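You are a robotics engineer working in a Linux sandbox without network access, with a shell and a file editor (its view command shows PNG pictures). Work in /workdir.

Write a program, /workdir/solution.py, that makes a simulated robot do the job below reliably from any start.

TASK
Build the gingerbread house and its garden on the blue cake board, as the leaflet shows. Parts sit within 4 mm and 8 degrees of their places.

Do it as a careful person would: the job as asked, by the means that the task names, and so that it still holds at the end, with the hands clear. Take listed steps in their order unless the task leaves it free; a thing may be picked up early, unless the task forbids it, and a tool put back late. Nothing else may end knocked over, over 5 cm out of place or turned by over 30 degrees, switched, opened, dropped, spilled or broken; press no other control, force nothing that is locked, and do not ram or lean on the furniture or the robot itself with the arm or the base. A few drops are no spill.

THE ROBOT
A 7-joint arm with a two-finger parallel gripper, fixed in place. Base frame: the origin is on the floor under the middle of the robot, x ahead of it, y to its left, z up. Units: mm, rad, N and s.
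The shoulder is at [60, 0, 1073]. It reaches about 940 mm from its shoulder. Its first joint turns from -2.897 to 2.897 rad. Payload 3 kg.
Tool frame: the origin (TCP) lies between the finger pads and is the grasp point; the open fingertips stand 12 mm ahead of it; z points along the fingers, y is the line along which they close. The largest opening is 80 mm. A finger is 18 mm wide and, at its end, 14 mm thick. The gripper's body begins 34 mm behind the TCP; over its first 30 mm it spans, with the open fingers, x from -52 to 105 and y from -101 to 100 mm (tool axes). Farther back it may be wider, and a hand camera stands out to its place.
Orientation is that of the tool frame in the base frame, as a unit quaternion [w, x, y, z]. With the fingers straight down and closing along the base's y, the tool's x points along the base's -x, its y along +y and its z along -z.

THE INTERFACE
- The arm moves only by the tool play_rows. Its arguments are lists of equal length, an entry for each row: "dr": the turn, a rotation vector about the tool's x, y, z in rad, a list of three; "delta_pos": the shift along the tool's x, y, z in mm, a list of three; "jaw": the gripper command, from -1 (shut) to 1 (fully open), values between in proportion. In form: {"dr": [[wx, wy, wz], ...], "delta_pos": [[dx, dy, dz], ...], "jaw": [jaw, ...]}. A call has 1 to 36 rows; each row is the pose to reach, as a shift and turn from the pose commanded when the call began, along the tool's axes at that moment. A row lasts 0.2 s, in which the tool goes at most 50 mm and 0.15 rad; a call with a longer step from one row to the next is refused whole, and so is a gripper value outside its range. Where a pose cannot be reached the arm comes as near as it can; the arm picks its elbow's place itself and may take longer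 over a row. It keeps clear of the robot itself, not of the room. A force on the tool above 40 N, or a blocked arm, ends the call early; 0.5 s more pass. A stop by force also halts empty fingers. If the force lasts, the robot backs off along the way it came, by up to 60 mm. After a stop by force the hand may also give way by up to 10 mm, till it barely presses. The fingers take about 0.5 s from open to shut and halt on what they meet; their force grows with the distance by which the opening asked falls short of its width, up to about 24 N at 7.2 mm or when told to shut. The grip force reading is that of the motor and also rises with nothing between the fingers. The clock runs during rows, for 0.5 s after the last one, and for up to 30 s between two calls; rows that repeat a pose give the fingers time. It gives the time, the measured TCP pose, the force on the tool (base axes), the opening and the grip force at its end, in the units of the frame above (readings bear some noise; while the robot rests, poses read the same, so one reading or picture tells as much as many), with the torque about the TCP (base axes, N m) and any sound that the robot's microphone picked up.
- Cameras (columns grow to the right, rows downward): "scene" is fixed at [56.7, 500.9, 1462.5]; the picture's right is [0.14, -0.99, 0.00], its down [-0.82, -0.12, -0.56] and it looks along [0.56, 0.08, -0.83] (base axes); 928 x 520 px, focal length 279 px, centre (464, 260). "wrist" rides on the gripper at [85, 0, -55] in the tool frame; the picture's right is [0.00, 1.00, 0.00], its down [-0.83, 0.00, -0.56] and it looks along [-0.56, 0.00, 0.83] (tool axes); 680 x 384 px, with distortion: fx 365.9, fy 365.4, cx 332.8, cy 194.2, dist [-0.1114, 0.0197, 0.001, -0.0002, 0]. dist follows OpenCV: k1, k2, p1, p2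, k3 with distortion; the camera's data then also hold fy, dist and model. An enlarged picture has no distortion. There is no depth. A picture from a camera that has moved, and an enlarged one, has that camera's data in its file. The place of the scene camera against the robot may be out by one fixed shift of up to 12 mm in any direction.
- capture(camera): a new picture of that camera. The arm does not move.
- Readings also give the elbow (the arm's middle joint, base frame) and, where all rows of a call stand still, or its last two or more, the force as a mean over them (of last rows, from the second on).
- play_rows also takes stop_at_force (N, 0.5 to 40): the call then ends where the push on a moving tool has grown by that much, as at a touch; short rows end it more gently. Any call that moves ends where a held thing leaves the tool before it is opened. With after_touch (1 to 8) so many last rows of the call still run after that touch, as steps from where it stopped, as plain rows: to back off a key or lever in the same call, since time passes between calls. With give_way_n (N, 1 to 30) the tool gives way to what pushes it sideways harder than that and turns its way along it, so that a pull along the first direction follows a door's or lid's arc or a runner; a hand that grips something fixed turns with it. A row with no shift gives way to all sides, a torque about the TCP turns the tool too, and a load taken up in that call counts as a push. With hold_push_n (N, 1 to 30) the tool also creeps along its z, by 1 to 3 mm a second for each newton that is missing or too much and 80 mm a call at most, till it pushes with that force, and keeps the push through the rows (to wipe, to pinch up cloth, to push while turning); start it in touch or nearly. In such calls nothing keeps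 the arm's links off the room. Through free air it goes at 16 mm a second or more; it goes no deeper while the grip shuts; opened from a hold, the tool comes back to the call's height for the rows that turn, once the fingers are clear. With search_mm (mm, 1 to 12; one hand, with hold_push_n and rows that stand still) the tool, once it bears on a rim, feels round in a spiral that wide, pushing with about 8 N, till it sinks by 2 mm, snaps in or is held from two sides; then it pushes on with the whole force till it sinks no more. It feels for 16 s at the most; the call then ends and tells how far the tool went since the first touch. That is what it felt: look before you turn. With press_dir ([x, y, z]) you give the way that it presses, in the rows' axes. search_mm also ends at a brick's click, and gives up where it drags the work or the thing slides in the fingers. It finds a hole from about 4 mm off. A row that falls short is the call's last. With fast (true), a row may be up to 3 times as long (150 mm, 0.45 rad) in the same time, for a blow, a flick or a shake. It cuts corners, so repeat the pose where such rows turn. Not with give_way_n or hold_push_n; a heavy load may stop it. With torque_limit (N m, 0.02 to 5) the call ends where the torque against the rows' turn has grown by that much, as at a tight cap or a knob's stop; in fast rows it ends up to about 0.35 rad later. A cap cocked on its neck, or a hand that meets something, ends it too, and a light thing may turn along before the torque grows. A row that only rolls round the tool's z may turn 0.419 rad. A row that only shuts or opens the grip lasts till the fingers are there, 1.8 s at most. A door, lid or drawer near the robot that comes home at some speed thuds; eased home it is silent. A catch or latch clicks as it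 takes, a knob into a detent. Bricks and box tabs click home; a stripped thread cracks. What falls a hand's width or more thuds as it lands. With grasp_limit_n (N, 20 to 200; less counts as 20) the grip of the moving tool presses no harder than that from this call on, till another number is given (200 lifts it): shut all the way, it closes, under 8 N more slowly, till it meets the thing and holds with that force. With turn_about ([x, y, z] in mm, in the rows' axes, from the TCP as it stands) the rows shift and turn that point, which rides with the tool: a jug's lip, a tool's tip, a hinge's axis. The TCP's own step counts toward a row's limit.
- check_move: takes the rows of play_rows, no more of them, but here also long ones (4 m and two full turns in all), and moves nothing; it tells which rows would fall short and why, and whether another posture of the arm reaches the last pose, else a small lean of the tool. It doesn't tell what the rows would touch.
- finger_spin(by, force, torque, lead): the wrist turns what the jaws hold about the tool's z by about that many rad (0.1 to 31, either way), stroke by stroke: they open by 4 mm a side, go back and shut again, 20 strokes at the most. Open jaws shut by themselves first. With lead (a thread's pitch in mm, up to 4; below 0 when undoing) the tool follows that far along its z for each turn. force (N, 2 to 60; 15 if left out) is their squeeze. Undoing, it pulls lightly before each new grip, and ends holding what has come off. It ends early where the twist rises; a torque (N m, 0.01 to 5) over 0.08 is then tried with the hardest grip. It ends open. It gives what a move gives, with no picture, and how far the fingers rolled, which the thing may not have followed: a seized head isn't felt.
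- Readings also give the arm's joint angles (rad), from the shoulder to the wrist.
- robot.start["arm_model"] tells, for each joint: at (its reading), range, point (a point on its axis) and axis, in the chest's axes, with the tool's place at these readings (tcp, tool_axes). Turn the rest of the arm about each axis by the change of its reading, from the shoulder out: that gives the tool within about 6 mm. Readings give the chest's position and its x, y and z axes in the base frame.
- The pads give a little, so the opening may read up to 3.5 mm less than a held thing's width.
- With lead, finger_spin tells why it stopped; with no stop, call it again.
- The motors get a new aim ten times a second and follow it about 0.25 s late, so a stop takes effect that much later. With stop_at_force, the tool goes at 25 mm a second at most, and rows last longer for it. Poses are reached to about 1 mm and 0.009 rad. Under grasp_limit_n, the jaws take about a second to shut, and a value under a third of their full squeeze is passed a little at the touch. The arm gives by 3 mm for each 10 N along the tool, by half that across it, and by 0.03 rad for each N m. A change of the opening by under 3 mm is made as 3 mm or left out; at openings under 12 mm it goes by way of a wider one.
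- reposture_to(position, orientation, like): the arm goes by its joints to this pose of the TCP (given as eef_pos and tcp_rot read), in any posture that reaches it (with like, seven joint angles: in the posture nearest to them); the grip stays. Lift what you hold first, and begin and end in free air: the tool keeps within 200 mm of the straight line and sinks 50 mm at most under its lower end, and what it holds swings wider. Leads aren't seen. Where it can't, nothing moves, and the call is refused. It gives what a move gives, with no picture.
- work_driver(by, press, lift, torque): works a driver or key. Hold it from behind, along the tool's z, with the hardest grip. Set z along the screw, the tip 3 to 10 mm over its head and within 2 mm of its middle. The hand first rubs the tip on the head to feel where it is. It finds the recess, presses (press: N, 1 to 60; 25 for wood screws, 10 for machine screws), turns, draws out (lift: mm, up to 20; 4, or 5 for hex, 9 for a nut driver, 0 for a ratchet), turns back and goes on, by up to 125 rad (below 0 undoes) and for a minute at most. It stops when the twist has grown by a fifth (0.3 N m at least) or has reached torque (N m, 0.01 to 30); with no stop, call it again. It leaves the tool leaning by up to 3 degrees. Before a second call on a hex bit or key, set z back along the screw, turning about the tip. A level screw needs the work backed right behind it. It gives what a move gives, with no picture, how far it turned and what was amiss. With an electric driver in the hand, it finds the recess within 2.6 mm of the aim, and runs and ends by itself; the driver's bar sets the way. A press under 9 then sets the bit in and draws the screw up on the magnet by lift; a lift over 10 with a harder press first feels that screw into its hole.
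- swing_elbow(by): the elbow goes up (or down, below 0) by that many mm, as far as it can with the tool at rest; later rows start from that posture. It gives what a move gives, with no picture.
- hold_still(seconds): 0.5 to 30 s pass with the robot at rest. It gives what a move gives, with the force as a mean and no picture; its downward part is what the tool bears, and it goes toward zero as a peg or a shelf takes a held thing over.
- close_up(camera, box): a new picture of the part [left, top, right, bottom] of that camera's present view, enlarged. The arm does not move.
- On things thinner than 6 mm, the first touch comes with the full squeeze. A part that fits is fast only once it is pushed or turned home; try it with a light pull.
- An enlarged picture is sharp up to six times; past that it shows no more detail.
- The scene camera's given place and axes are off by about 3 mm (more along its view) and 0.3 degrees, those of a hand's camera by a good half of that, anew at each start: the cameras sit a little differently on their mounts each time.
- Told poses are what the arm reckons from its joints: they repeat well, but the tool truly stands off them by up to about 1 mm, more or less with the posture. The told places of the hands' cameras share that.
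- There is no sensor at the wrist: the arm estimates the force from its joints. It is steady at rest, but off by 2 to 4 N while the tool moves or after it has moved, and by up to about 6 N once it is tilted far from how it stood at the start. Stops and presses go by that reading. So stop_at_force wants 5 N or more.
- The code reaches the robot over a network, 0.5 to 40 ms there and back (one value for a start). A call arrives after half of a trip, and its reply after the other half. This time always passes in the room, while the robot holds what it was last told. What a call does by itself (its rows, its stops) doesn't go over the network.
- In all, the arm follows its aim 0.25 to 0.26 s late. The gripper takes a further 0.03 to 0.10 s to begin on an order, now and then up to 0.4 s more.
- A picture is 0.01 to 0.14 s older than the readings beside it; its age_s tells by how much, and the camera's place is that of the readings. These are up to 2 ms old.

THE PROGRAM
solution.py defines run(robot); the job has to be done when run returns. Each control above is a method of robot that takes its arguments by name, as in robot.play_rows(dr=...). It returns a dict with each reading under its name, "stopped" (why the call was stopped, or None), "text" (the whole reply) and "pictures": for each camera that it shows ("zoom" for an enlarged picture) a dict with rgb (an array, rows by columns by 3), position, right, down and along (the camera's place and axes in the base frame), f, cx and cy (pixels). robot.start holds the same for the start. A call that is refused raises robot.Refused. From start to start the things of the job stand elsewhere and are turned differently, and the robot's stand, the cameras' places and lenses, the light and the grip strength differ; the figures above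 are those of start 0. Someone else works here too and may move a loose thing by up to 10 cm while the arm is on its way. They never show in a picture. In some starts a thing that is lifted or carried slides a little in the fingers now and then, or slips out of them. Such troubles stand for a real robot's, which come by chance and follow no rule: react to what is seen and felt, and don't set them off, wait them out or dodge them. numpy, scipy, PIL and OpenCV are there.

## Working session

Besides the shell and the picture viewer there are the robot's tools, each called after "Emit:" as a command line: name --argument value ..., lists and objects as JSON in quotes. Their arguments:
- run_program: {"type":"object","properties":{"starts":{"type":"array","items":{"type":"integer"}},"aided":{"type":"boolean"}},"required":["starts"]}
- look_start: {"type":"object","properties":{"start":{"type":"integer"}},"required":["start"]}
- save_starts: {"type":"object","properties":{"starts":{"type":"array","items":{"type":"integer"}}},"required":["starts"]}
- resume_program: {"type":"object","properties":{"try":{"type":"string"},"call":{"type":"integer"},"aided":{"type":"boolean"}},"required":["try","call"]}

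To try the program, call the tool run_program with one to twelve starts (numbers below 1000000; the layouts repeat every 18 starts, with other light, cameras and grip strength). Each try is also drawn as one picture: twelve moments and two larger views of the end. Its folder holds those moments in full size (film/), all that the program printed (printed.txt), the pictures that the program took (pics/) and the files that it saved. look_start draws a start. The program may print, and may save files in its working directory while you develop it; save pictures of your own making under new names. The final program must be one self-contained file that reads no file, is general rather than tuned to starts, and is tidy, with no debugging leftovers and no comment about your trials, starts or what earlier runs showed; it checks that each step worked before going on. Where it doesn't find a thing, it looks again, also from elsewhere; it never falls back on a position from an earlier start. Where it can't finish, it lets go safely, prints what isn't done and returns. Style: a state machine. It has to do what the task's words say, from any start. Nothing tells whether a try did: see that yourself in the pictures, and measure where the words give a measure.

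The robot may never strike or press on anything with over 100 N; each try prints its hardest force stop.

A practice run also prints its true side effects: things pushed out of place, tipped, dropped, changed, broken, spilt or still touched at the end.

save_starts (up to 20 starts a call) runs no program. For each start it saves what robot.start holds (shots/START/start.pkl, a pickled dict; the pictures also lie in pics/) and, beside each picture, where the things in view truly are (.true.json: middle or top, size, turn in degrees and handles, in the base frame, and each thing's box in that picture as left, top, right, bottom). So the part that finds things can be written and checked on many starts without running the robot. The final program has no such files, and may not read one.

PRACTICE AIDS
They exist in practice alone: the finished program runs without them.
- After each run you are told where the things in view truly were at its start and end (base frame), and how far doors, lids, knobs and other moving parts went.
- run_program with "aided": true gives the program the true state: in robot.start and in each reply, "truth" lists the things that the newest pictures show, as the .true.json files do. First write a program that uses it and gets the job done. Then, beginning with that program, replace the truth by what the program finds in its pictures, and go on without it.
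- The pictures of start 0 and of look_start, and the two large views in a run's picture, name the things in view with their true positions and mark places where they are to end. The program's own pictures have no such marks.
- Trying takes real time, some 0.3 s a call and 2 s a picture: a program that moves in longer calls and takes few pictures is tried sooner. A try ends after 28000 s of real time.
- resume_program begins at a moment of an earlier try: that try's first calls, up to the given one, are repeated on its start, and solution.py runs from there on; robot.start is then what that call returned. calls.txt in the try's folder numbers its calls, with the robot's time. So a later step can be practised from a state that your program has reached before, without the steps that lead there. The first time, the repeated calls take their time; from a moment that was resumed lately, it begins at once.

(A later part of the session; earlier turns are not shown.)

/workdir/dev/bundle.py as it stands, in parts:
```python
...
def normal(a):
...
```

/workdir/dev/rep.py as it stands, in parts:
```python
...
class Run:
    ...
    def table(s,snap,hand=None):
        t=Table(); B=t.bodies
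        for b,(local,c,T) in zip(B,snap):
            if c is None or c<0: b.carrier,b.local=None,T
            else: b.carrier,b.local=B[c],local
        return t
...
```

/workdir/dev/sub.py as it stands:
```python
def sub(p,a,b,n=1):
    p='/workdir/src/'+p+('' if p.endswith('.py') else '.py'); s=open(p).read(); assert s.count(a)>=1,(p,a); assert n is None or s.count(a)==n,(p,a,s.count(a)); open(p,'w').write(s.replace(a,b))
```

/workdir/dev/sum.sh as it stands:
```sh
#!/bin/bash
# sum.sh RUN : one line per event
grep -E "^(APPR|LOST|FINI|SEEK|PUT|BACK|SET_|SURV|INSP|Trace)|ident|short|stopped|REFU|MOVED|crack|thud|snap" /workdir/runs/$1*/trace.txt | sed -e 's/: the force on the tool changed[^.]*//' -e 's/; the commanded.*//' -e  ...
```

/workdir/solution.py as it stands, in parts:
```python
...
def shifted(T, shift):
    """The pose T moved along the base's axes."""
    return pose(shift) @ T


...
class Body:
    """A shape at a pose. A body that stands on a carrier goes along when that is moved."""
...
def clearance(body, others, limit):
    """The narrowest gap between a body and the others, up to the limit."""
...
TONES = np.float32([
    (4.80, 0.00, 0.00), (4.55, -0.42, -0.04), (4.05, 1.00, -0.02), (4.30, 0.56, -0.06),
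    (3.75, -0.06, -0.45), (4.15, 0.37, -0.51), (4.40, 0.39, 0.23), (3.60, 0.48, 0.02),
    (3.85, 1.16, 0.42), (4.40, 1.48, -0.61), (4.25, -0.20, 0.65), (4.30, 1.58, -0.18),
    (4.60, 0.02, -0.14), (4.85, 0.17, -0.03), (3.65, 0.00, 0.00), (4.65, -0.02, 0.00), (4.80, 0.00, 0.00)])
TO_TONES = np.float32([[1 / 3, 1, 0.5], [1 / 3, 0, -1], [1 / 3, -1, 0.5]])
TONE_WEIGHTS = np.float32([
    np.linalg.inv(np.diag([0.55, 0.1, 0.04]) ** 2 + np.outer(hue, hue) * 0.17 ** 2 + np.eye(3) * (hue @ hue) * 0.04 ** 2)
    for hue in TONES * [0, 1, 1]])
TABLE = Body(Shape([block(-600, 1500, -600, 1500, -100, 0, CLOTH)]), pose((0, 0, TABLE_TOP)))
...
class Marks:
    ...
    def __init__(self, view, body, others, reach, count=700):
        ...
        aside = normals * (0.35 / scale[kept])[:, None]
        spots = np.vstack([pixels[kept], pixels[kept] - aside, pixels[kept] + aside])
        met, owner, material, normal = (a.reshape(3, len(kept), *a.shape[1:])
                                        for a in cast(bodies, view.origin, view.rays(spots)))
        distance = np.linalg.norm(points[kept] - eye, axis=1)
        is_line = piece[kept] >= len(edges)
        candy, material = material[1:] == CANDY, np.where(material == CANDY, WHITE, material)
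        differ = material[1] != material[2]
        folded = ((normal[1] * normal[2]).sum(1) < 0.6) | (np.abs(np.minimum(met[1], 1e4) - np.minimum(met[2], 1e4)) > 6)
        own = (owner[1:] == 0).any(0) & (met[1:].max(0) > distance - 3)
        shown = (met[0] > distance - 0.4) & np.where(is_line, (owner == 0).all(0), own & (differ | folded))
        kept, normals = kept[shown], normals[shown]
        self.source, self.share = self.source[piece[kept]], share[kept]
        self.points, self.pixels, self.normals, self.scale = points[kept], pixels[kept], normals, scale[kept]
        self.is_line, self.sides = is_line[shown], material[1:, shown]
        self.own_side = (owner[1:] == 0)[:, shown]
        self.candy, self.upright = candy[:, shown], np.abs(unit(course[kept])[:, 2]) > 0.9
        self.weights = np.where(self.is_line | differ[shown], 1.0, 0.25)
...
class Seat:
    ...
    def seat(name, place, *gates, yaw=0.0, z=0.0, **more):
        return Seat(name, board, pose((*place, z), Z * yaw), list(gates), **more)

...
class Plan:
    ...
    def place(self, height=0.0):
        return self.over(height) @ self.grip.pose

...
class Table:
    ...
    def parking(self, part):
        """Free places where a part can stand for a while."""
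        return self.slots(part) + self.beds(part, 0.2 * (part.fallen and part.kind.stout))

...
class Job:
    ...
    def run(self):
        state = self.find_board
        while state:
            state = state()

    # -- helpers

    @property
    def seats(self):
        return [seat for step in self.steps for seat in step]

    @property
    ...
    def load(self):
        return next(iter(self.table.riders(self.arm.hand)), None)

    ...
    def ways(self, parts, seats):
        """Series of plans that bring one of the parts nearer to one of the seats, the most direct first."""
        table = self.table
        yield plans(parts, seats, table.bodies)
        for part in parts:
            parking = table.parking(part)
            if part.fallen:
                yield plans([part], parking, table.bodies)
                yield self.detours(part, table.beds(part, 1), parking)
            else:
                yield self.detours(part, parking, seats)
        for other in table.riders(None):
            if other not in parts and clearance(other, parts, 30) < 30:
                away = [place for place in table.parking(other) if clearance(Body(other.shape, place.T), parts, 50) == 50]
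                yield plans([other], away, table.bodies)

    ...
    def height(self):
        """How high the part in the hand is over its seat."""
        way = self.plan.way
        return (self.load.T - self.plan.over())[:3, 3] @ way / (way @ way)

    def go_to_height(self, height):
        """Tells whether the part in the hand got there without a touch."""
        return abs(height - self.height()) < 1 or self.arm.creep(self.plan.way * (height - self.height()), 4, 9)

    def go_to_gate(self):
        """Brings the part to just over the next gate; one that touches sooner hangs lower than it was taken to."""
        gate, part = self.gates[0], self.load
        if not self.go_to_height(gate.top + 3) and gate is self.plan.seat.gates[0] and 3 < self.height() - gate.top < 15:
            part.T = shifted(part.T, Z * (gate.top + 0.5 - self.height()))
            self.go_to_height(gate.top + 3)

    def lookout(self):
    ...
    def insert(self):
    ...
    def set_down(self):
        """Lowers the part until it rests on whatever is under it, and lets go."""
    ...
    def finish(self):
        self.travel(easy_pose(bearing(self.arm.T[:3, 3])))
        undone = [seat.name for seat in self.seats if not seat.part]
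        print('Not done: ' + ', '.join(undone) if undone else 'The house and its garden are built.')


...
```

```bash
cd /workdir && grep -l REFUSED runs/0[34]*/trace.txt | head; grep -h REFUSED runs/0[34]*/trace.txt | cut -c1-150 | sort | uniq -c | sort -rn | head -5; grep -l Traceback runs/0[34]*/printed.txt; awk 'length>120{print FILENAME":"FNR": "length}' src/*.py; python3 -m pyflakes --version; cat dev/mk.py; (./py dry.py 0 9 0 1 2 3 4 5 6 7 8 > /tmp/dry1.txt &); ./py dry.py 0 9 9 10 11 12 13 14 15 16 17; sleep 20; cat /tmp/dry1.txt
```

```text
src/c_vision.py:12: 121
src/c_vision.py:119: 121
src/g_job.py:112: 122
src/g_job.py:309: 121
"""mk.py final | dev [stop=N] [resume=RUN:CALL]"""
import sys,glob,pickle,base64
src='\n'.join(open(f).read() for f in sorted(glob.glob('/workdir/src/*.py')))
opt=dict(a.split('=') for a in sys.argv[2:])
if sys.argv[1]=='dev':
    res=''
    if 'resume' in opt:
        run,call=opt['resume'].split(':'); L=pickle.load(open(glob.glob(f'/workdir/runs/{run}*/log.pkl')[0],'rb'))
        ev=[e for e in L if e[0]=='state' and e[2]==int(call)]; e=ev[int(opt.get('k',0))]
        res=base64.b64encode(pickle.dumps((opt.get('state',e[1]),e[2],e[3]))).decode(); print('resume at',e[1])
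    src+=open('/workdir/dev/wrap.py').read()+f'\n_STOP={opt.get("stop",99)}\n_RESUME={res!r}\n'
    if 'extra' in opt: src+=open(opt['extra']).read()
open('/workdir/solution.py','w').write(src); compile(src,'s','exec'); print(len(src.splitlines()),'lines')
9  32s
10 PARK roo t37/37 z20 s650/650 b0.3/0.3 o14/14 w27 at r807 34s
11  44s
12  37s
13  40s
14  42s
15  41s
16  41s
17  40s
0  42s
1  40s
2  40s
3  36s
4  40s
5  46s
6  42s
7  43s
8  41s
python3.13: No module named pyflakes
```

```bash
cd /workdir && cat > /tmp/e4.py <<'E'
import sys; sys.path.insert(0,'/workdir/dev')
from sub import sub
sub('c_vision','''TONE_WEIGHTS = np.float32([
    np.linalg.inv(np.diag([0.55, 0.1, 0.04]) ** 2 + np.outer(hue, hue) * 0.17 ** 2 + np.eye(3) * (hue @ hue) * 0.04 ** 2)
    for hue in TONES * [0, 1, 1]])''','''TONE_WEIGHTS = np.float32(np.linalg.inv([
    np.diag([0.55, 0.1, 0.04]) ** 2 + np.outer(hue, hue) * 0.17 ** 2 + np.eye(3) * (hue @ hue) * 0.04 ** 2
    for hue in TONES * [0, 1, 1]]))''')
sub('c_vision','''        folded = ((normal[1] * normal[2]).sum(1) < 0.6) | (np.abs(np.minimum(met[1], 1e4) - np.minimum(met[2], 1e4)) > 6)
''','''        folded = ((normal[1] * normal[2]).sum(1) < 0.6) | (np.ptp(np.minimum(met[1:], 1e4), axis=0) > 6)
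''')
sub('g_job','''                away = [place for place in table.parking(other) if clearance(Body(other.shape, place.T), parts, 50) == 50]
''','''                away = [spot for spot in table.parking(other) if clearance(Body(other.shape, spot.T), parts, 50) == 50]
''')
sub('g_job','''        gate, part = self.gates[0], self.load
        if not self.go_to_height(gate.top + 3) and gate is self.plan.seat.gates[0] and 3 < self.height() - gate.top < 15:
            part.T = shifted(part.T, Z * (gate.top + 0.5 - self.height()))
            self.go_to_height(gate.top + 3)
''','''        top, first = self.gates[0].top, self.gates[0] is self.plan.seat.gates[0]
        if not self.go_to_height(top + 3) and first and top + 3 < self.height() < top + 15:
            self.load.T = shifted(self.load.T, Z * (top + 0.5 - self.height()))
            self.go_to_height(top + 3)
''')
sub('g_job','''        state = self.find_board
        while state:
            state = state()
''','''        state = self.find_board
        try:
            while state:
                state = state()
        except self.arm.robot.Refused as refusal:
            print(f'The robot refused a call: {refusal}')
            if self.load:
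                self.set_down()
            self.finish()
''')
E
python3 /tmp/e4.py; awk 'length>120{print FILENAME":"FNR": "length}' src/*.py; python3 dev/mk.py final; cat > /tmp/unused.py <<'E'
import ast,re,collections
src=open('/workdir/solution.py').read(); t=ast.parse(src)
names=collections.Counter(re.findall(r'[A-Za-z_]\w*',src))
defs=set()
for n in ast.walk(t):
    if isinstance(n,(ast.FunctionDef,ast.ClassDef)): defs.add(n.name)
    elif isinstance(n,ast.Name) and isinstance(n.ctx,ast.Store): defs.add(n.id)
    elif isinstance(n,ast.Attribute) and isinstance(n.ctx,ast.Store): defs.add(n.attr)
    elif isinstance(n,ast.arg): defs.add(n.arg)
    elif isinstance(n,ast.alias): defs.add(n.asname or n.name)
print([d for d in defs if names[d]<2])
for f in ast.walk(t):
    if isinstance(f,ast.FunctionDef):
        st={n.id for n in ast.walk(f) if isinstance(n,ast.Name) and isinstance(n.ctx,ast.Store)}|{a.arg for a in f.args.args}
        ld={n.id for n in ast.walk(f) if isinstance(n,ast.Name) and isinstance(n.ctx,ast.Load)}
        u=st-ld-{'_','self'}
        if u: print(f.name,u)
E
python3 /tmp/unused.py; grep -n -i -E "start|trial|run |debug|todo|open\(" solution.py | grep -E "#|\"\"\"|open\(" 
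```

```text
2161 lines
['__len__']
```

```bash
cd /workdir && rm -rf src_bak11 && cp -r src src_bak11 && python3 dev/mk.py dev
```

```text
2261 lines
```

Emit:
run_program --starts '[220,208,138,226,227,228,229,230,231,232,233,234]' --aided true

```text
start 220: the program ran to its end; ended at 1542 s after 1017 calls; force stops 0; side effects: none; picture: runs/044_start220/film.png
truly, at the start (base frame, mm): cake board middle [397.0, 374.0, 754.0], turned -44.0 degrees; gingerbread gable middle [260.0, 662.0, 802.0], turned -49.0 degrees; gingerbread wall middle [170.0, 685.0, 779.0], turned -49.0 degrees; gingerbread roof middle [647.0, 283.0, 757.0], turned -43.0 degrees; dark tree biscuit middle [74.0, 634.0, 785.0], turned -49.0 degrees; pale tree biscuit middle [114.0, 668.0, 789.0], turned -49.0 degrees; fence wafer middle [34.0, 599.0, 767.0], turned -49.0 degrees; candy stick middle [185.0, 507.0, 778.0], turned -49.0 degrees; gingerbread gable middle [274.0, 727.0, 802.0], turned -49.0 degrees; gingerbread wall middle [244.0, 600.0, 779.0], turned -49.0 degrees; gingerbread roof middle [727.0, 208.0, 757.0], turned -43.0 degrees; dark tree biscuit middle [133.0, 566.0, 785.0], turned -49.0 degrees; pale tree biscuit middle [173.0, 600.0, 789.0], turned -49.0 degrees; fence wafer middle [93.0, 531.0, 767.0], turned -49.0 degrees; candy stick middle [225.0, 541.0, 778.0], turned -49.0 degrees; chocolate door middle [144.0, 472.0, 773.0], turned -49.0 degrees
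truly, at the end (base frame, mm): cake board middle [397.0, 374.0, 754.0], turned -44.0 degrees; gingerbread gable middle [396.0, 372.0, 806.0], turned -44.0 degrees; gingerbread roof middle [395.0, 432.0, 843.0], turned 136.0 degrees; dark tree biscuit middle [302.0, 430.0, 789.0], turned 46.0 degrees; pale tree biscuit middle [302.0, 430.0, 793.0], turned 136.0 degrees; fence wafer middle [277.0, 361.0, 771.0], turned 136.0 degrees; candy stick middle [316.0, 324.0, 782.0], turned 113.0 degrees; gingerbread gable middle [454.0, 433.0, 806.0], turned -44.0 degrees; gingerbread wall middle [462.0, 367.0, 783.0], turned -134.0 degrees; gingerbread roof middle [456.0, 374.0, 843.0], turned -44.0 degrees; dark tree biscuit middle [457.0, 282.0, 789.0], turned -134.0 degrees; pale tree biscuit middle [457.0, 282.0, 793.0], turned 136.0 degrees; fence wafer middle [390.0, 253.0, 771.0], turned 136.0 degrees; candy stick middle [351.0, 291.0, 782.0], turned -139.0 degrees; chocolate door middle [382.0, 358.0, 777.0], turned 136.0 degrees; biscuit chimney middle [426.0, 403.0, 877.0], turned 136.0 degrees
The house and its garden are built.
real 3516 s, sim 1542 s, calls 1017

start 208: the program ran to its end; ended at 1355 s after 908 calls; force stops 0; side effects: none; picture: runs/044_start208/film.png
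truly, at the start (base frame, mm): cake board middle [568.0, 442.0, 754.0], turned 42.0 degrees; gingerbread gable middle [435.0, 695.0, 802.0], turned -53.0 degrees; gingerbread wall middle [347.0, 723.0, 779.0], turned -53.0 degrees; gingerbread roof middle [819.0, 305.0, 757.0], turned -46.0 degrees; dark tree biscuit middle [248.0, 679.0, 785.0], turned -53.0 degrees; pale tree biscuit middle [290.0, 711.0, 789.0], turned -53.0 degrees; fence wafer middle [205.0, 647.0, 767.0], turned -53.0 degrees; candy stick middle [349.0, 545.0, 778.0], turned -53.0 degrees; gingerbread gable middle [453.0, 758.0, 802.0], turned -53.0 degrees; gingerbread wall middle [414.0, 634.0, 779.0], turned -53.0 degrees; gingerbread roof middle [895.0, 226.0, 757.0], turned -46.0 degrees; dark tree biscuit middle [302.0, 607.0, 785.0], turned -53.0 degrees; pale tree biscuit middle [344.0, 639.0, 789.0], turned -53.0 degrees; fence wafer middle [259.0, 575.0, 767.0], turned -53.0 degrees; candy stick middle [391.0, 577.0, 778.0], turned -53.0 degrees; chocolate door middle [306.0, 513.0, 773.0], turned -53.0 degrees
truly, at the end (base frame, mm): cake board middle [568.0, 442.0, 754.0], turned 42.0 degrees; gingerbread gable middle [513.0, 503.0, 806.0], turned -138.0 degrees; gingerbread wall middle [502.0, 438.0, 783.0], turned -48.0 degrees; gingerbread roof middle [509.0, 445.0, 843.0], turned -138.0 degrees; dark tree biscuit middle [665.0, 495.0, 789.0], turned -48.0 degrees; pale tree biscuit middle [506.0, 352.0, 793.0], turned 42.0 degrees; fence wafer middle [688.0, 426.0, 771.0], turned -138.0 degrees; candy stick middle [647.0, 390.0, 782.0], turned 18.0 degrees; gingerbread gable middle [569.0, 440.0, 806.0], turned -138.0 degrees; gingerbread roof middle [572.0, 500.0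, 843.0], turned 42.0 degrees; dark tree biscuit middle [505.0, 352.0, 789.0], turned 132.0 degrees; pale tree biscuit middle [665.0, 496.0, 793.0], turned 42.0 degrees; fence wafer middle [571.0, 321.0, 771.0], turned -138.0 degrees; candy stick middle [611.0, 357.0, 782.0], turned -25.0 degrees; chocolate door middle [583.0, 426.0, 777.0], turned -138.0 degrees; biscuit chimney middle [541.0, 471.0, 877.0], turned -138.0 degrees
The house and its garden are built.
real 3157 s, sim 1355 s, calls 908

start 138: the program ran to its end; ended at 1242 s after 804 calls; force stops 0; side effects: none; picture: runs/044_start138/film.png
truly, at the start (base frame, mm): cake board middle [423.0, 475.0, 754.0], turned -49.0 degrees; gingerbread gable middle [256.0, 719.0, 802.0], turned -47.0 degrees; gingerbread wall middle [165.0, 739.0, 779.0], turned -47.0 degrees; gingerbread roof middle [637.0, 346.0, 757.0], turned -44.0 degrees; dark tree biscuit middle [71.0, 685.0, 785.0], turned -47.0 degrees; pale tree biscuit middle [110.0, 721.0, 789.0], turned -47.0 degrees; fence wafer middle [33.0, 648.0, 767.0], turned -47.0 degrees; candy stick middle [186.0, 561.0, 778.0], turned -47.0 degrees; gingerbread gable middle [268.0, 785.0, 802.0], turned -47.0 degrees; gingerbread wall middle [242.0, 657.0, 779.0], turned -47.0 degrees; gingerbread roof middle [716.0, 270.0, 757.0], turned -44.0 degrees; dark tree biscuit middle [133.0, 619.0, 785.0], turned -47.0 degrees; pale tree biscuit middle [171.0, 655.0, 789.0], turned -47.0 degrees; fence wafer middle [94.0, 582.0, 767.0], turned -47.0 degrees; candy stick middle [225.0, 597.0, 778.0], turned -47.0 degrees; chocolate door middle [147.0, 525.0, 773.0], turned -47.0 degrees
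truly, at the end (base frame, mm): cake board middle [423.0, 475.0, 754.0], turned -49.0 degrees; gingerbread gable middle [422.0, 474.0, 806.0], turned -49.0 degrees; gingerbread wall middle [419.0, 540.0, 783.0], turned 41.0 degrees; gingerbread roof middle [426.0, 533.0, 843.0], turned 131.0 degrees; dark tree biscuit middle [333.0, 539.0, 789.0], turned 42.0 degrees; pale tree biscuit middle [334.0, 539.0, 793.0], turned -48.0 degrees; fence wafer middle [405.0, 356.0, 771.0], turned 132.0 degrees; candy stick middle [370.0, 396.0, 782.0], turned -160.0 degrees; gingerbread gable middle [485.0, 529.0, 806.0], turned -48.0 degrees; gingerbread roof middle [481.0, 470.0, 843.0], turned -49.0 degrees; dark tree biscuit middle [475.0, 378.0, 789.0], turned -138.0 degrees; pale tree biscuit middle [475.0, 378.0, 793.0], turned -48.0 degrees; fence wafer middle [303.0, 472.0, 771.0], turned 131.0 degrees; candy stick middle [338.0, 432.0, 782.0], turned -4.0 degrees; chocolate door middle [408.0, 460.0, 777.0], turned 131.0 degrees; biscuit chimney middle [453.0, 501.0, 877.0], turned 131.0 degrees
The house and its garden are built.
real 2931 s, sim 1242 s, calls 804

start 226: the program ran to its end; ended at 1521 s after 883 calls; force stops 0; side effects: none; picture: runs/044_start226/film.png
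truly, at the start (base frame, mm): cake board middle [568.0, 442.0, 754.0], turned 42.0 degrees; gingerbread gable middle [435.0, 695.0, 802.0], turned -53.0 degrees; gingerbread wall middle [347.0, 723.0, 779.0], turned -53.0 degrees; gingerbread roof middle [819.0, 305.0, 757.0], turned -46.0 degrees; dark tree biscuit middle [248.0, 679.0, 785.0], turned -53.0 degrees; pale tree biscuit middle [290.0, 711.0, 789.0], turned -53.0 degrees; fence wafer middle [205.0, 647.0, 767.0], turned -53.0 degrees; candy stick middle [349.0, 545.0, 778.0], turned -53.0 degrees; gingerbread gable middle [453.0, 758.0, 802.0], turned -53.0 degrees; gingerbread wall middle [414.0, 634.0, 779.0], turned -53.0 degrees; gingerbread roof middle [895.0, 226.0, 757.0], turned -46.0 degrees; dark tree biscuit middle [302.0, 607.0, 785.0], turned -53.0 degrees; pale tree biscuit middle [344.0, 639.0, 789.0], turned -53.0 degrees; fence wafer middle [259.0, 575.0, 767.0], turned -53.0 degrees; candy stick middle [391.0, 577.0, 778.0], turned -53.0 degrees; chocolate door middle [306.0, 513.0, 773.0], turned -53.0 degrees
truly, at the end (base frame, mm): cake board middle [568.0, 442.0, 754.0], turned 42.0 degrees; gingerbread gable middle [514.0, 502.0, 806.0], turned -138.0 degrees; gingerbread wall middle [503.0, 438.0, 783.0], turned -48.0 degrees; gingerbread roof middle [510.0, 444.0, 843.0], turned -138.0 degrees; dark tree biscuit middle [665.0, 495.0, 789.0], turned -48.0 degrees; pale tree biscuit middle [506.0, 352.0, 793.0], turned 42.0 degrees; fence wafer middle [687.0, 425.0, 774.0], turned -138.0 degrees; candy stick middle [349.0, 545.0, 778.0], turned -53.0 degrees; gingerbread gable middle [569.0, 441.0, 806.0], turned -138.0 degrees; gingerbread roof middle [572.0, 500.0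, 843.0], turned 42.0 degrees; dark tree biscuit middle [506.0, 352.0, 789.0], turned 132.0 degrees; pale tree biscuit middle [665.0, 495.0, 793.0], turned 43.0 degrees; fence wafer middle [572.0, 321.0, 771.0], turned -138.0 degrees; candy stick middle [391.0, 577.0, 778.0], turned -53.0 degrees; chocolate door middle [583.0, 426.0, 777.0], turned -138.0 degrees; biscuit chimney middle [541.0, 472.0, 877.0], turned -138.0 degrees
Not done: fence, candy stick, candy stick
real 3425 s, sim 1521 s, calls 883

start 227: the program ran to its end; ended at 1304 s after 840 calls; force stops 0; side effects: none; picture: runs/044_start227/film.png
truly, at the start (base frame, mm): cake board middle [540.0, 401.0, 754.0], turned -42.0 degrees; gingerbread gable middle [380.0, 658.0, 802.0], turned -40.0 degrees; gingerbread wall middle [288.0, 667.0, 779.0], turned -40.0 degrees; gingerbread roof middle [801.0, 299.0, 757.0], turned -47.0 degrees; dark tree biscuit middle [201.0, 601.0, 785.0], turned -40.0 degrees; pale tree biscuit middle [236.0, 642.0, 789.0], turned -40.0 degrees; fence wafer middle [167.0, 560.0, 767.0], turned -40.0 degrees; candy stick middle [330.0, 493.0, 778.0], turned -40.0 degrees; gingerbread gable middle [384.0, 725.0, 802.0], turned -40.0 degrees; gingerbread wall middle [374.0, 595.0, 779.0], turned -40.0 degrees; gingerbread roof middle [877.0, 219.0, 757.0], turned -47.0 degrees; dark tree biscuit middle [270.0, 543.0, 785.0], turned -40.0 degrees; pale tree biscuit middle [304.0, 584.0, 789.0], turned -40.0 degrees; fence wafer middle [236.0, 502.0, 767.0], turned -40.0 degrees; candy stick middle [364.0, 533.0, 778.0], turned -40.0 degrees; chocolate door middle [296.0, 452.0, 773.0], turned -40.0 degrees
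truly, at the end (base frame, mm): cake board middle [540.0, 401.0, 754.0], turned -42.0 degrees; gingerbread gable middle [539.0, 399.0, 806.0], turned -42.0 degrees; gingerbread wall middle [529.0, 465.0, 783.0], turned -132.0 degrees; gingerbread roof middle [598.0, 403.0, 843.0], turned -42.0 degrees; dark tree biscuit middle [444.0, 454.0, 789.0], turned 48.0 degrees; pale tree biscuit middle [604.0, 311.0, 793.0], turned 138.0 degrees; fence wafer middle [537.0, 281.0, 771.0], turned 138.0 degrees; candy stick middle [496.0, 316.0, 782.0], turned -133.0 degrees; gingerbread gable middle [595.0, 463.0, 806.0], turned -42.0 degrees; gingerbread roof middle [537.0, 461.0, 843.0], turned 138.0 degrees; dark tree biscuit middle [604.0, 311.0, 789.0], turned 48.0 degrees; pale tree biscuit middle [444.0, 454.0, 793.0], turned 137.0 degrees; fence wafer middle [420.0, 385.0, 771.0], turned 138.0 degrees; candy stick middle [460.0, 349.0, 782.0], turned 115.0 degrees; chocolate door middle [525.0, 385.0, 777.0], turned 139.0 degrees; biscuit chimney middle [567.0, 432.0, 877.0], turned 138.0 degrees
The house and its garden are built.
real 3014 s, sim 1304 s, calls 840

start 228: the program ran to its end; ended at 1341 s after 861 calls; force stops 0; side effects: none; picture: runs/044_start228/film.png
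truly, at the start (base frame, mm): cake board middle [423.0, 475.0, 754.0], turned -49.0 degrees; gingerbread gable middle [256.0, 719.0, 802.0], turned -47.0 degrees; gingerbread wall middle [165.0, 739.0, 779.0], turned -47.0 degrees; gingerbread roof middle [637.0, 346.0, 757.0], turned -44.0 degrees; dark tree biscuit middle [71.0, 685.0, 785.0], turned -47.0 degrees; pale tree biscuit middle [110.0, 721.0, 789.0], turned -47.0 degrees; fence wafer middle [33.0, 648.0, 767.0], turned -47.0 degrees; candy stick middle [186.0, 561.0, 778.0], turned -47.0 degrees; gingerbread gable middle [268.0, 785.0, 802.0], turned -47.0 degrees; gingerbread wall middle [242.0, 657.0, 779.0], turned -47.0 degrees; gingerbread roof middle [716.0, 270.0, 757.0], turned -44.0 degrees; dark tree biscuit middle [133.0, 619.0, 785.0], turned -47.0 degrees; pale tree biscuit middle [171.0, 655.0, 789.0], turned -47.0 degrees; fence wafer middle [94.0, 582.0, 767.0], turned -47.0 degrees; candy stick middle [225.0, 597.0, 778.0], turned -47.0 degrees; chocolate door middle [147.0, 525.0, 773.0], turned -47.0 degrees
truly, at the end (base frame, mm): cake board middle [423.0, 475.0, 754.0], turned -49.0 degrees; gingerbread gable middle [422.0, 473.0, 806.0], turned -48.0 degrees; gingerbread roof middle [426.0, 533.0, 843.0], turned 131.0 degrees; dark tree biscuit middle [333.0, 538.0, 789.0], turned 41.0 degrees; pale tree biscuit middle [475.0, 378.0, 793.0], turned -49.0 degrees; fence wafer middle [406.0, 355.0, 771.0], turned 131.0 degrees; candy stick middle [370.0, 396.0, 782.0], turned -162.0 degrees; gingerbread gable middle [485.0, 529.0, 806.0], turned -48.0 degrees; gingerbread roof middle [481.0, 470.0, 844.0], turned -49.0 degrees; dark tree biscuit middle [475.0, 378.0,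 789.0], turned -139.0 degrees; pale tree biscuit middle [333.0, 538.0, 793.0], turned 131.0 degrees; fence wafer middle [303.0, 472.0, 771.0], turned -48.0 degrees; candy stick middle [338.0, 432.0, 782.0], turned -4.0 degrees; chocolate door middle [407.0, 461.0, 777.0], turned 131.0 degrees; biscuit chimney middle [454.0, 501.0, 877.0], turned 132.0 degrees; gumdrop middle [354.0, 474.0, 765.0], turned 84.0 degrees
The house and its garden are built.
real 3052 s, sim 1341 s, calls 861

start 229: the program ran to its end; ended at 1231 s after 804 calls; force stops 0; side effects: none; picture: runs/044_start229/film.png
truly, at the start (base frame, mm): cake board middle [510.0, 302.0, 754.0], turned -48.0 degrees; gingerbread gable middle [366.0, 542.0, 802.0], turned -45.0 degrees; gingerbread wall middle [274.0, 559.0, 779.0], turned -45.0 degrees; gingerbread roof middle [746.0, 174.0, 757.0], turned -47.0 degrees; dark tree biscuit middle [182.0, 501.0, 785.0], turned -45.0 degrees; pale tree biscuit middle [220.0, 538.0, 789.0], turned -45.0 degrees; fence wafer middle [145.0, 463.0, 767.0], turned -45.0 degrees; candy stick middle [301.0, 382.0, 778.0], turned -45.0 degrees; gingerbread gable middle [375.0, 608.0, 802.0], turned -45.0 degrees; gingerbread wall middle [354.0, 479.0, 779.0], turned -45.0 degrees; gingerbread roof middle [821.0, 94.0, 757.0], turned -47.0 degrees; dark tree biscuit middle [246.0, 437.0, 785.0], turned -45.0 degrees; pale tree biscuit middle [284.0, 474.0, 789.0], turned -45.0 degrees; fence wafer middle [209.0, 400.0, 767.0], turned -45.0 degrees; candy stick middle [339.0, 419.0, 778.0], turned -45.0 degrees; chocolate door middle [264.0, 344.0, 773.0], turned -45.0 degrees
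truly, at the end (base frame, mm): cake board middle [510.0, 302.0, 754.0], turned -48.0 degrees; gingerbread gable middle [509.0, 301.0, 806.0], turned -48.0 degrees; gingerbread wall middle [506.0, 367.0, 783.0], turned -138.0 degrees; gingerbread roof middle [568.0, 297.0, 843.0], turned -48.0 degrees; dark tree biscuit middle [563.0, 206.0, 789.0], turned -139.0 degrees; pale tree biscuit middle [421.0, 365.0, 793.0], turned 131.0 degrees; fence wafer middle [494.0, 183.0, 771.0], turned 132.0 degrees; candy stick middle [458.0, 223.0, 782.0], turned -160.0 degrees; gingerbread gable middle [571.0, 357.0, 806.0], turned -48.0 degrees; gingerbread roof middle [513.0, 361.0, 843.0], turned 132.0 degrees; dark tree biscuit middle [421.0, 366.0, 789.0], turned 41.0 degrees; pale tree biscuit middle [564.0, 206.0, 793.0], turned 131.0 degrees; fence wafer middle [390.0, 299.0, 771.0], turned 132.0 degrees; candy stick middle [425.0, 258.0, 782.0], turned -4.0 degrees; chocolate door middle [494.0, 288.0, 777.0], turned 132.0 degrees; biscuit chimney middle [541.0, 329.0, 877.0], turned 132.0 degrees
The house and its garden are built.
real 2891 s, sim 1231 s, calls 804

start 230: the program ran to its end; ended at 1267 s after 820 calls; force stops 0; side effects: none; picture: runs/044_start230/film.png
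truly, at the start (base frame, mm): cake board middle [455.0, 456.0, 754.0], turned 52.0 degrees; gingerbread gable middle [287.0, 687.0, 802.0], turned -46.0 degrees; gingerbread wall middle [196.0, 704.0, 779.0], turned -46.0 degrees; gingerbread roof middle [677.0, 316.0, 757.0], turned -45.0 degrees; dark tree biscuit middle [103.0, 647.0, 785.0], turned -46.0 degrees; pale tree biscuit middle [141.0, 684.0, 789.0], turned -46.0 degrees; fence wafer middle [65.0, 610.0, 767.0], turned -46.0 degrees; candy stick middle [221.0, 527.0, 778.0], turned -46.0 degrees; gingerbread gable middle [296.0, 752.0, 802.0], turned -46.0 degrees; gingerbread wall middle [274.0, 624.0, 779.0], turned -46.0 degrees; gingerbread roof middle [754.0, 237.0, 757.0], turned -45.0 degrees; dark tree biscuit middle [166.0, 583.0, 785.0], turned -46.0 degrees; pale tree biscuit middle [204.0, 620.0, 789.0], turned -46.0 degrees; fence wafer middle [128.0, 545.0, 767.0], turned -46.0 degrees; candy stick middle [259.0, 564.0, 778.0], turned -46.0 degrees; chocolate door middle [183.0, 490.0, 773.0], turned -46.0 degrees
truly, at the end (base frame, mm): cake board middle [455.0, 456.0, 754.0], turned 52.0 degrees; gingerbread gable middle [456.0, 454.0, 806.0], turned -128.0 degrees; gingerbread wall middle [391.0, 441.0, 783.0], turned -38.0 degrees; gingerbread roof middle [397.0, 447.0, 843.0], turned -128.0 degrees; dark tree biscuit middle [541.0, 524.0, 789.0], turned -38.0 degrees; pale tree biscuit middle [541.0, 525.0, 793.0], turned 51.0 degrees; fence wafer middle [575.0, 460.0, 771.0], turned -128.0 degrees; candy stick middle [542.0, 418.0, 782.0], turned -16.0 degrees; gingerbread gable middle [390.0, 506.0, 806.0], turned -128.0 degrees; gingerbread wall middle [455.0, 521.0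, 783.0], turned -38.0 degrees; gingerbread roof middle [449.0, 513.0, 843.0], turned 52.0 degrees; dark tree biscuit middle [409.0, 355.0, 789.0], turned 142.0 degrees; pale tree biscuit middle [409.0, 355.0, 793.0], turned -128.0 degrees; fence wafer middle [479.0, 337.0, 771.0], turned -128.0 degrees; candy stick middle [512.0, 380.0, 782.0], turned -15.0 degrees; chocolate door middle [472.0, 442.0, 777.0], turned -128.0 degrees
The house and its garden are built.
real 2964 s, sim 1267 s, calls 820

start 231: the program ran to its end; ended at 1320 s after 857 calls; force stops 0; side effects: none; picture: runs/044_start231/film.png
truly, at the start (base frame, mm): cake board middle [440.0, 515.0, 754.0], turned -43.0 degrees; gingerbread gable middle [295.0, 756.0, 802.0], turned -47.0 degrees; gingerbread wall middle [205.0, 775.0, 779.0], turned -47.0 degrees; gingerbread roof middle [691.0, 378.0, 757.0], turned -43.0 degrees; dark tree biscuit middle [111.0, 719.0, 785.0], turned -47.0 degrees; pale tree biscuit middle [150.0, 756.0, 789.0], turned -47.0 degrees; fence wafer middle [73.0, 683.0, 767.0], turned -47.0 degrees; candy stick middle [227.0, 597.0, 778.0], turned -47.0 degrees; gingerbread gable middle [306.0, 821.0, 802.0], turned -47.0 degrees; gingerbread wall middle [282.0, 693.0, 779.0], turned -47.0 degrees; gingerbread roof middle [771.0, 303.0, 757.0], turned -43.0 degrees; dark tree biscuit middle [173.0, 654.0, 785.0], turned -47.0 degrees; pale tree biscuit middle [211.0, 690.0, 789.0], turned -47.0 degrees; fence wafer middle [135.0, 617.0, 767.0], turned -47.0 degrees; candy stick middle [265.0, 634.0, 778.0], turned -47.0 degrees; chocolate door middle [188.0, 561.0, 773.0], turned -47.0 degrees
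truly, at the end (base frame, mm): cake board middle [440.0, 515.0, 754.0], turned -43.0 degrees; gingerbread gable middle [440.0, 514.0, 806.0], turned -44.0 degrees; gingerbread wall middle [505.0, 508.0, 783.0], turned -133.0 degrees; gingerbread roof middle [499.0, 515.0, 843.0], turned -44.0 degrees; dark tree biscuit middle [345.0, 570.0, 789.0], turned -133.0 degrees; pale tree biscuit middle [345.0, 570.0, 793.0], turned -44.0 degrees; fence wafer middle [321.0, 502.0, 771.0], turned 136.0 degrees; candy stick middle [394.0, 432.0, 782.0], turned -156.0 degrees; gingerbread gable middle [496.0, 574.0, 806.0], turned -44.0 degrees; gingerbread roof middle [438.0, 573.0, 843.0], turned 136.0 degrees; dark tree biscuit middle [501.0, 423.0, 789.0], turned -134.0 degrees; pale tree biscuit middle [501.0, 423.0, 793.0], turned -44.0 degrees; fence wafer middle [434.0, 395.0, 771.0], turned 136.0 degrees; candy stick middle [360.0, 465.0, 782.0], turned 114.0 degrees; chocolate door middle [426.0, 499.0, 777.0], turned 137.0 degrees; biscuit chimney middle [468.0, 544.0, 877.0], turned 136.0 degrees
The house and its garden are built.
real 3031 s, sim 1320 s, calls 857

start 232: the program ran to its end; ended at 2198 s after 1103 calls; force stops 7, the hardest at 40 N; side effects: house roof0 broken; house chimney broken; picture: runs/044_start232/film.png
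truly, at the start (base frame, mm): cake board middle [498.0, 461.0, 754.0], turned -46.0 degrees; gingerbread gable middle [282.0, 695.0, 802.0], turned -44.0 degrees; gingerbread wall middle [190.0, 709.0, 779.0], turned -44.0 degrees; gingerbread roof middle [698.0, 311.0, 757.0], turned -46.0 degrees; dark tree biscuit middle [100.0, 649.0, 785.0], turned -44.0 degrees; pale tree biscuit middle [136.0, 688.0, 789.0], turned -44.0 degrees; fence wafer middle [63.0, 611.0, 767.0], turned -44.0 degrees; candy stick middle [221.0, 533.0, 778.0], turned -44.0 degrees; gingerbread gable middle [290.0, 761.0, 802.0], turned -44.0 degrees; gingerbread wall middle [271.0, 632.0, 779.0], turned -44.0 degrees; gingerbread roof middle [775.0, 232.0, 757.0], turned -46.0 degrees; dark tree biscuit middle [165.0, 587.0, 785.0], turned -44.0 degrees; pale tree biscuit middle [202.0, 625.0, 789.0], turned -44.0 degrees; fence wafer middle [128.0, 549.0, 767.0], turned -44.0 degrees; candy stick middle [258.0, 572.0, 778.0], turned -44.0 degrees; chocolate door middle [185.0, 495.0, 773.0], turned -44.0 degrees
truly, at the end (base frame, mm): cake board middle [499.0, 463.0, 754.0], turned -46.0 degrees; gingerbread gable middle [499.0, 464.0, 807.0], turned -46.0 degrees; gingerbread wall middle [493.0, 529.0, 783.0], turned -136.0 degrees; gingerbread roof middle [532.0, 397.0, 805.0], turned 41.0 degrees; dark tree biscuit middle [407.0, 523.0, 789.0], turned 44.0 degrees; pale tree biscuit middle [407.0, 522.0, 793.0], turned -46.0 degrees; fence wafer middle [63.0, 611.0, 767.0], turned -44.0 degrees; candy stick middle [221.0, 533.0, 778.0], turned -44.0 degrees; gingerbread gable middle [559.0, 520.0, 806.0], turned -46.0 degrees; gingerbread wall middle [565.0, 455.0, 783.0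], turned -136.0 degrees; gingerbread roof middle [499.0, 522.0, 843.0], turned 134.0 degrees; dark tree biscuit middle [556.0, 366.0, 789.0], turned -136.0 degrees; pale tree biscuit middle [556.0, 365.0, 795.0], turned 134.0 degrees; fence wafer middle [128.0, 549.0, 767.0], turned -44.0 degrees; candy stick middle [258.0, 571.0, 778.0], turned -44.0 degrees; chocolate door middle [475.0, 439.0, 779.0], turned 134.0 degrees
Not done: yellow gumdrop, fence, fence, candy stick, candy stick
real 5408 s, sim 2198 s, calls 1103

start 233: the program ran to its end; ended at 1243 s after 808 calls; force stops 0; side effects: none; picture: runs/044_start233/film.png
truly, at the start (base frame, mm): cake board middle [517.0, 428.0, 754.0], turned -40.0 degrees; gingerbread gable middle [324.0, 662.0, 802.0], turned -44.0 degrees; gingerbread wall middle [233.0, 677.0, 779.0], turned -44.0 degrees; gingerbread roof middle [725.0, 263.0, 757.0], turned -50.0 degrees; dark tree biscuit middle [142.0, 618.0, 785.0], turned -44.0 degrees; pale tree biscuit middle [179.0, 656.0, 789.0], turned -44.0 degrees; fence wafer middle [105.0, 580.0, 767.0], turned -44.0 degrees; candy stick middle [262.0, 500.0, 778.0], turned -44.0 degrees; gingerbread gable middle [333.0, 727.0, 802.0], turned -44.0 degrees; gingerbread wall middle [313.0, 599.0, 779.0], turned -44.0 degrees; gingerbread roof middle [796.0, 179.0, 757.0], turned -50.0 degrees; dark tree biscuit middle [206.0, 555.0, 785.0], turned -44.0 degrees; pale tree biscuit middle [243.0, 593.0, 789.0], turned -44.0 degrees; fence wafer middle [169.0, 517.0, 767.0], turned -44.0 degrees; candy stick middle [299.0, 538.0, 778.0], turned -44.0 degrees; chocolate door middle [225.0, 463.0, 773.0], turned -44.0 degrees
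truly, at the end (base frame, mm): cake board middle [517.0, 428.0, 754.0], turned -40.0 degrees; gingerbread gable middle [516.0, 427.0, 806.0], turned -40.0 degrees; gingerbread roof middle [575.0, 432.0, 843.0], turned -40.0 degrees; dark tree biscuit middle [419.0, 478.0, 789.0], turned 50.0 degrees; pale tree biscuit middle [418.0, 478.0, 793.0], turned 140.0 degrees; fence wafer middle [517.0, 307.0, 771.0], turned 140.0 degrees; candy stick middle [439.0, 374.0, 782.0], turned 92.0 degrees; gingerbread gable middle [570.0, 491.0, 806.0], turned -40.0 degrees; gingerbread roof middle [511.0, 486.0, 843.0], turned 140.0 degrees; dark tree biscuit middle [582.0, 340.0, 789.0], turned -130.0 degrees; pale tree biscuit middle [582.0, 341.0, 793.0], turned 140.0 degrees; fence wafer middle [398.0, 409.0, 771.0], turned 140.0 degrees; candy stick middle [476.0, 343.0, 782.0], turned -63.0 degrees; chocolate door middle [504.0, 412.0, 777.0], turned 140.0 degrees; biscuit chimney middle [543.0, 459.0, 877.0], turned -40.0 degrees; gumdrop middle [449.0, 419.0, 765.0], turned -28.0 degrees
The house and its garden are built.
real 2897 s, sim 1243 s, calls 808

start 234: the program ran to its end; ended at 1011 s after 1008 calls; force stops 0; side effects: none; picture: runs/044_start234/film.png
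truly, at the start (base frame, mm): cake board middle [362.0, 427.0, 754.0], turned -51.0 degrees; gingerbread gable middle [189.0, 648.0, 802.0], turned -45.0 degrees; gingerbread wall middle [98.0, 665.0, 779.0], turned -45.0 degrees; gingerbread roof middle [551.0, 262.0, 757.0], turned -43.0 degrees; dark tree biscuit middle [6.0, 607.0, 785.0], turned -45.0 degrees; pale tree biscuit middle [43.0, 644.0, 789.0], turned -45.0 degrees; fence wafer middle [-32.0, 569.0, 767.0], turned -45.0 degrees; candy stick middle [124.0, 488.0, 778.0], turned -45.0 degrees; gingerbread gable middle [198.0, 714.0, 802.0], turned -45.0 degrees; gingerbread wall middle [177.0, 585.0, 779.0], turned -45.0 degrees; gingerbread roof middle [631.0, 187.0, 757.0], turned -43.0 degrees; dark tree biscuit middle [69.0, 543.0, 785.0], turned -45.0 degrees; pale tree biscuit middle [107.0, 581.0, 789.0], turned -45.0 degrees; fence wafer middle [32.0, 506.0, 767.0], turned -45.0 degrees; candy stick middle [162.0, 525.0, 778.0], turned -45.0 degrees; chocolate door middle [87.0, 450.0, 773.0], turned -45.0 degrees
truly, at the end (base frame, mm): cake board middle [362.0, 427.0, 754.0], turned -51.0 degrees; gingerbread gable middle [361.0, 426.0, 806.0], turned -51.0 degrees; gingerbread roof middle [367.0, 485.0, 843.0], turned 129.0 degrees; dark tree biscuit middle [275.0, 494.0, 789.0], turned 39.0 degrees; pale tree biscuit middle [275.0, 494.0, 793.0], turned -51.0 degrees; fence wafer middle [-32.0, 569.0, 767.0], turned -45.0 degrees; candy stick middle [124.0, 488.0, 778.0], turned -45.0 degrees; gingerbread gable middle [426.0, 479.0, 806.0], turned -51.0 degrees; gingerbread wall middle [426.0, 412.0, 783.0], turned -141.0 degrees; gingerbread roof middle [419.0, 420.0, 843.0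], turned -51.0 degrees; dark tree biscuit middle [409.0, 328.0, 789.0], turned -141.0 degrees; pale tree biscuit middle [410.0, 328.0, 793.0], turned 129.0 degrees; fence wafer middle [32.0, 506.0, 767.0], turned -45.0 degrees; candy stick middle [162.0, 525.0, 778.0], turned -45.0 degrees; chocolate door middle [346.0, 413.0, 777.0], turned 129.0 degrees; biscuit chimney middle [394.0, 453.0, 877.0], turned -51.0 degrees
raceback (most recent call last):
  File "solution.py", line 2252, in run
    state = state()
  File "solution.py", line 1889, in seek
    table.locate(body, views, body.centre, 350)
    ~~~~~~~~~~~~^^^^^^^^^^^^^^^^^^^^^^^^^^^^^^^
  File "solution.py", line 2211, in _locate2
    _CUR['quiet'], _CUR['best'] = True, 0; ok = _locate(self, body, *a, **k); _CUR['quiet'] = False
                                                ~~~~~~~^^^^^^^^^^^^^^^^^^^^^
  File "solution.py", line 1605, in locate
    for merit, body.T in Clues(group, views, known, middle, within).search(rests):
                         ~~~~~^^^^^^^^^^^^^^^^^^^^^^^^^^^^^^^^^^^^^
  File "solution.py", line 791, in __init__
    self.grids, self.gains, self.depths = zip(*(self._chart(view, known, middle, within) for view in views))
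    ^^^^^^^^^^^^^^^^^^^^^^^^^^^^^^^^^^^
ValueError: not enough values to unpack (expected 3, got 0)

real 2734 s, sim 979 s, calls 1008
```

```bash
cd /workdir; ls; ls runs | tail -20; wc -l src/*.py; cat dev/ev.sh; dev/ev.sh 044 | head -150
```

```text
data
dev
m.png
m0.png
m1.png
m2.png
mont.py
pics
py
runs
shots
solution.py
src
src_bak1
src_bak10
src_bak11
src_bak2
src_bak3
src_bak4
src_bak5
src_bak6
src_bak7
src_bak8
src_bak9
start0
043_start218
043_start219
043_start220
043_start221
043_start222
043_start223
043_start224
043_start225
044_start138
044_start208
044_start220
044_start226
044_start227
044_start228
044_start229
044_start230
044_start231
044_start232
044_start233
044_start234
   302 src/a_geometry.py
   169 src/b_shapes.py
   388 src/c_vision.py
   232 src/d_arm.py
   384 src/e_plan.py
   220 src/f_table.py
   460 src/g_job.py
  2155 total
#!/bin/bash
# ev.sh RUNNO : unusual events of every start
for d in /workdir/runs/$1_*; do r=$(basename $d); echo -n "${r#*_}: "; /workdir/dev/sum.sh $r 400 | awk '
/^AP/{ if($3=="dark"||$3=="pale"||$3=="candy"||$4=="gumdrop") p=$3"-"$4; else p=$3; t=""; if(/LEAN/) t=t" lean"; if(/try [2-9]/) t=t" try"$NF; if(!/try/) t=t" park"; if(t!="") printf "%s%s%s; ", p,$2,t; next}
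/^short/{n++;next}
/^BACK_OFF/{printf "B(%s%s) ",p,$2; next}
/^(SEEK|LOST|PUT|SET_|Trace|INSP)/{printf "%s(%s%s) ",$1,p,$2; next}
/^SCAN/{printf "SCAN%s ",$2; next}
/False/{printf "False "; next}
/left the tool|REFU|thud|crash/{printf "[%s] ",substr($0,length($0)-30); next}
END{print "short x" n+0}'; done
start138: short x6
start208: B(gable@52) B(gable@68) gable@88 lean; roof@261 lean; roof@303 park; roof@338 try2; short x0
start220: B(pale-tree@504) B(pale-tree@512) B(orange-gumdrop@560) B(orange-gumdrop@571) SEEK(orange-gumdrop@596) B(yellow-gumdrop@647) orange-gumdrop@710 park; orange-gumdrop@751 try3; short x0
start226: gable@68 lean; roof@226 lean; roof@268 park; roof@300 try2; SEEK(fence@774) SEEK(fence@793) SEEK(fence@811) SEEK(fence@828) SEEK(fence@846) SEEK(fence@863) short x0
start227: roof@258 lean; short x0
start228: short x6
start229: short x0
start230: short x0
start231: gable@55 lean; B(purple-gumdrop@527) short x0
start232: B(pale-tree@490) B(purple-gumdrop@534) B(purple-gumdrop@545) B(purple-gumdrop@555) SEEK(purple-gumdrop@576) B(yellow-gumdrop@667) SEEK(yellow-gumdrop@686) purple-gumdrop@705 try2; SEEK(purple-gumdrop@744) yellow-gumdrop@768 park; SEEK(yellow-gumdrop@777) yellow-gumdrop@797 try2; SEEK(yellow-gumdrop@808) yellow-gumdrop@828 park; SEEK(yellow-gumdrop@834) yellow-gumdrop@854 try3; [ (the readings are from afcrash] SEEK(yellow-gumdrop@868) SEEK(yellow-gumdrop@886) yellow-gumdrop@905 try4; SEEK(yellow-gumdrop@916) yellow-gumdrop@935 try5; SEEK(yellow-gumdrop@940) SEEK(yellow-gumdrop@959) SEEK(yellow-gumdrop@977) yellow-gumdrop@995 try6; SEEK(yellow-gumdrop@1001) yellow-gumdrop@1021 park; yellow-gumdrop@1042 park; yellow-gumdrop@1065 park; yellow-gumdrop@1089 park; short x0
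start233: short x0
start234: SEEK(yellow-gumdrop@981) Traceback(yellow-gumdrop(most) short x332
```

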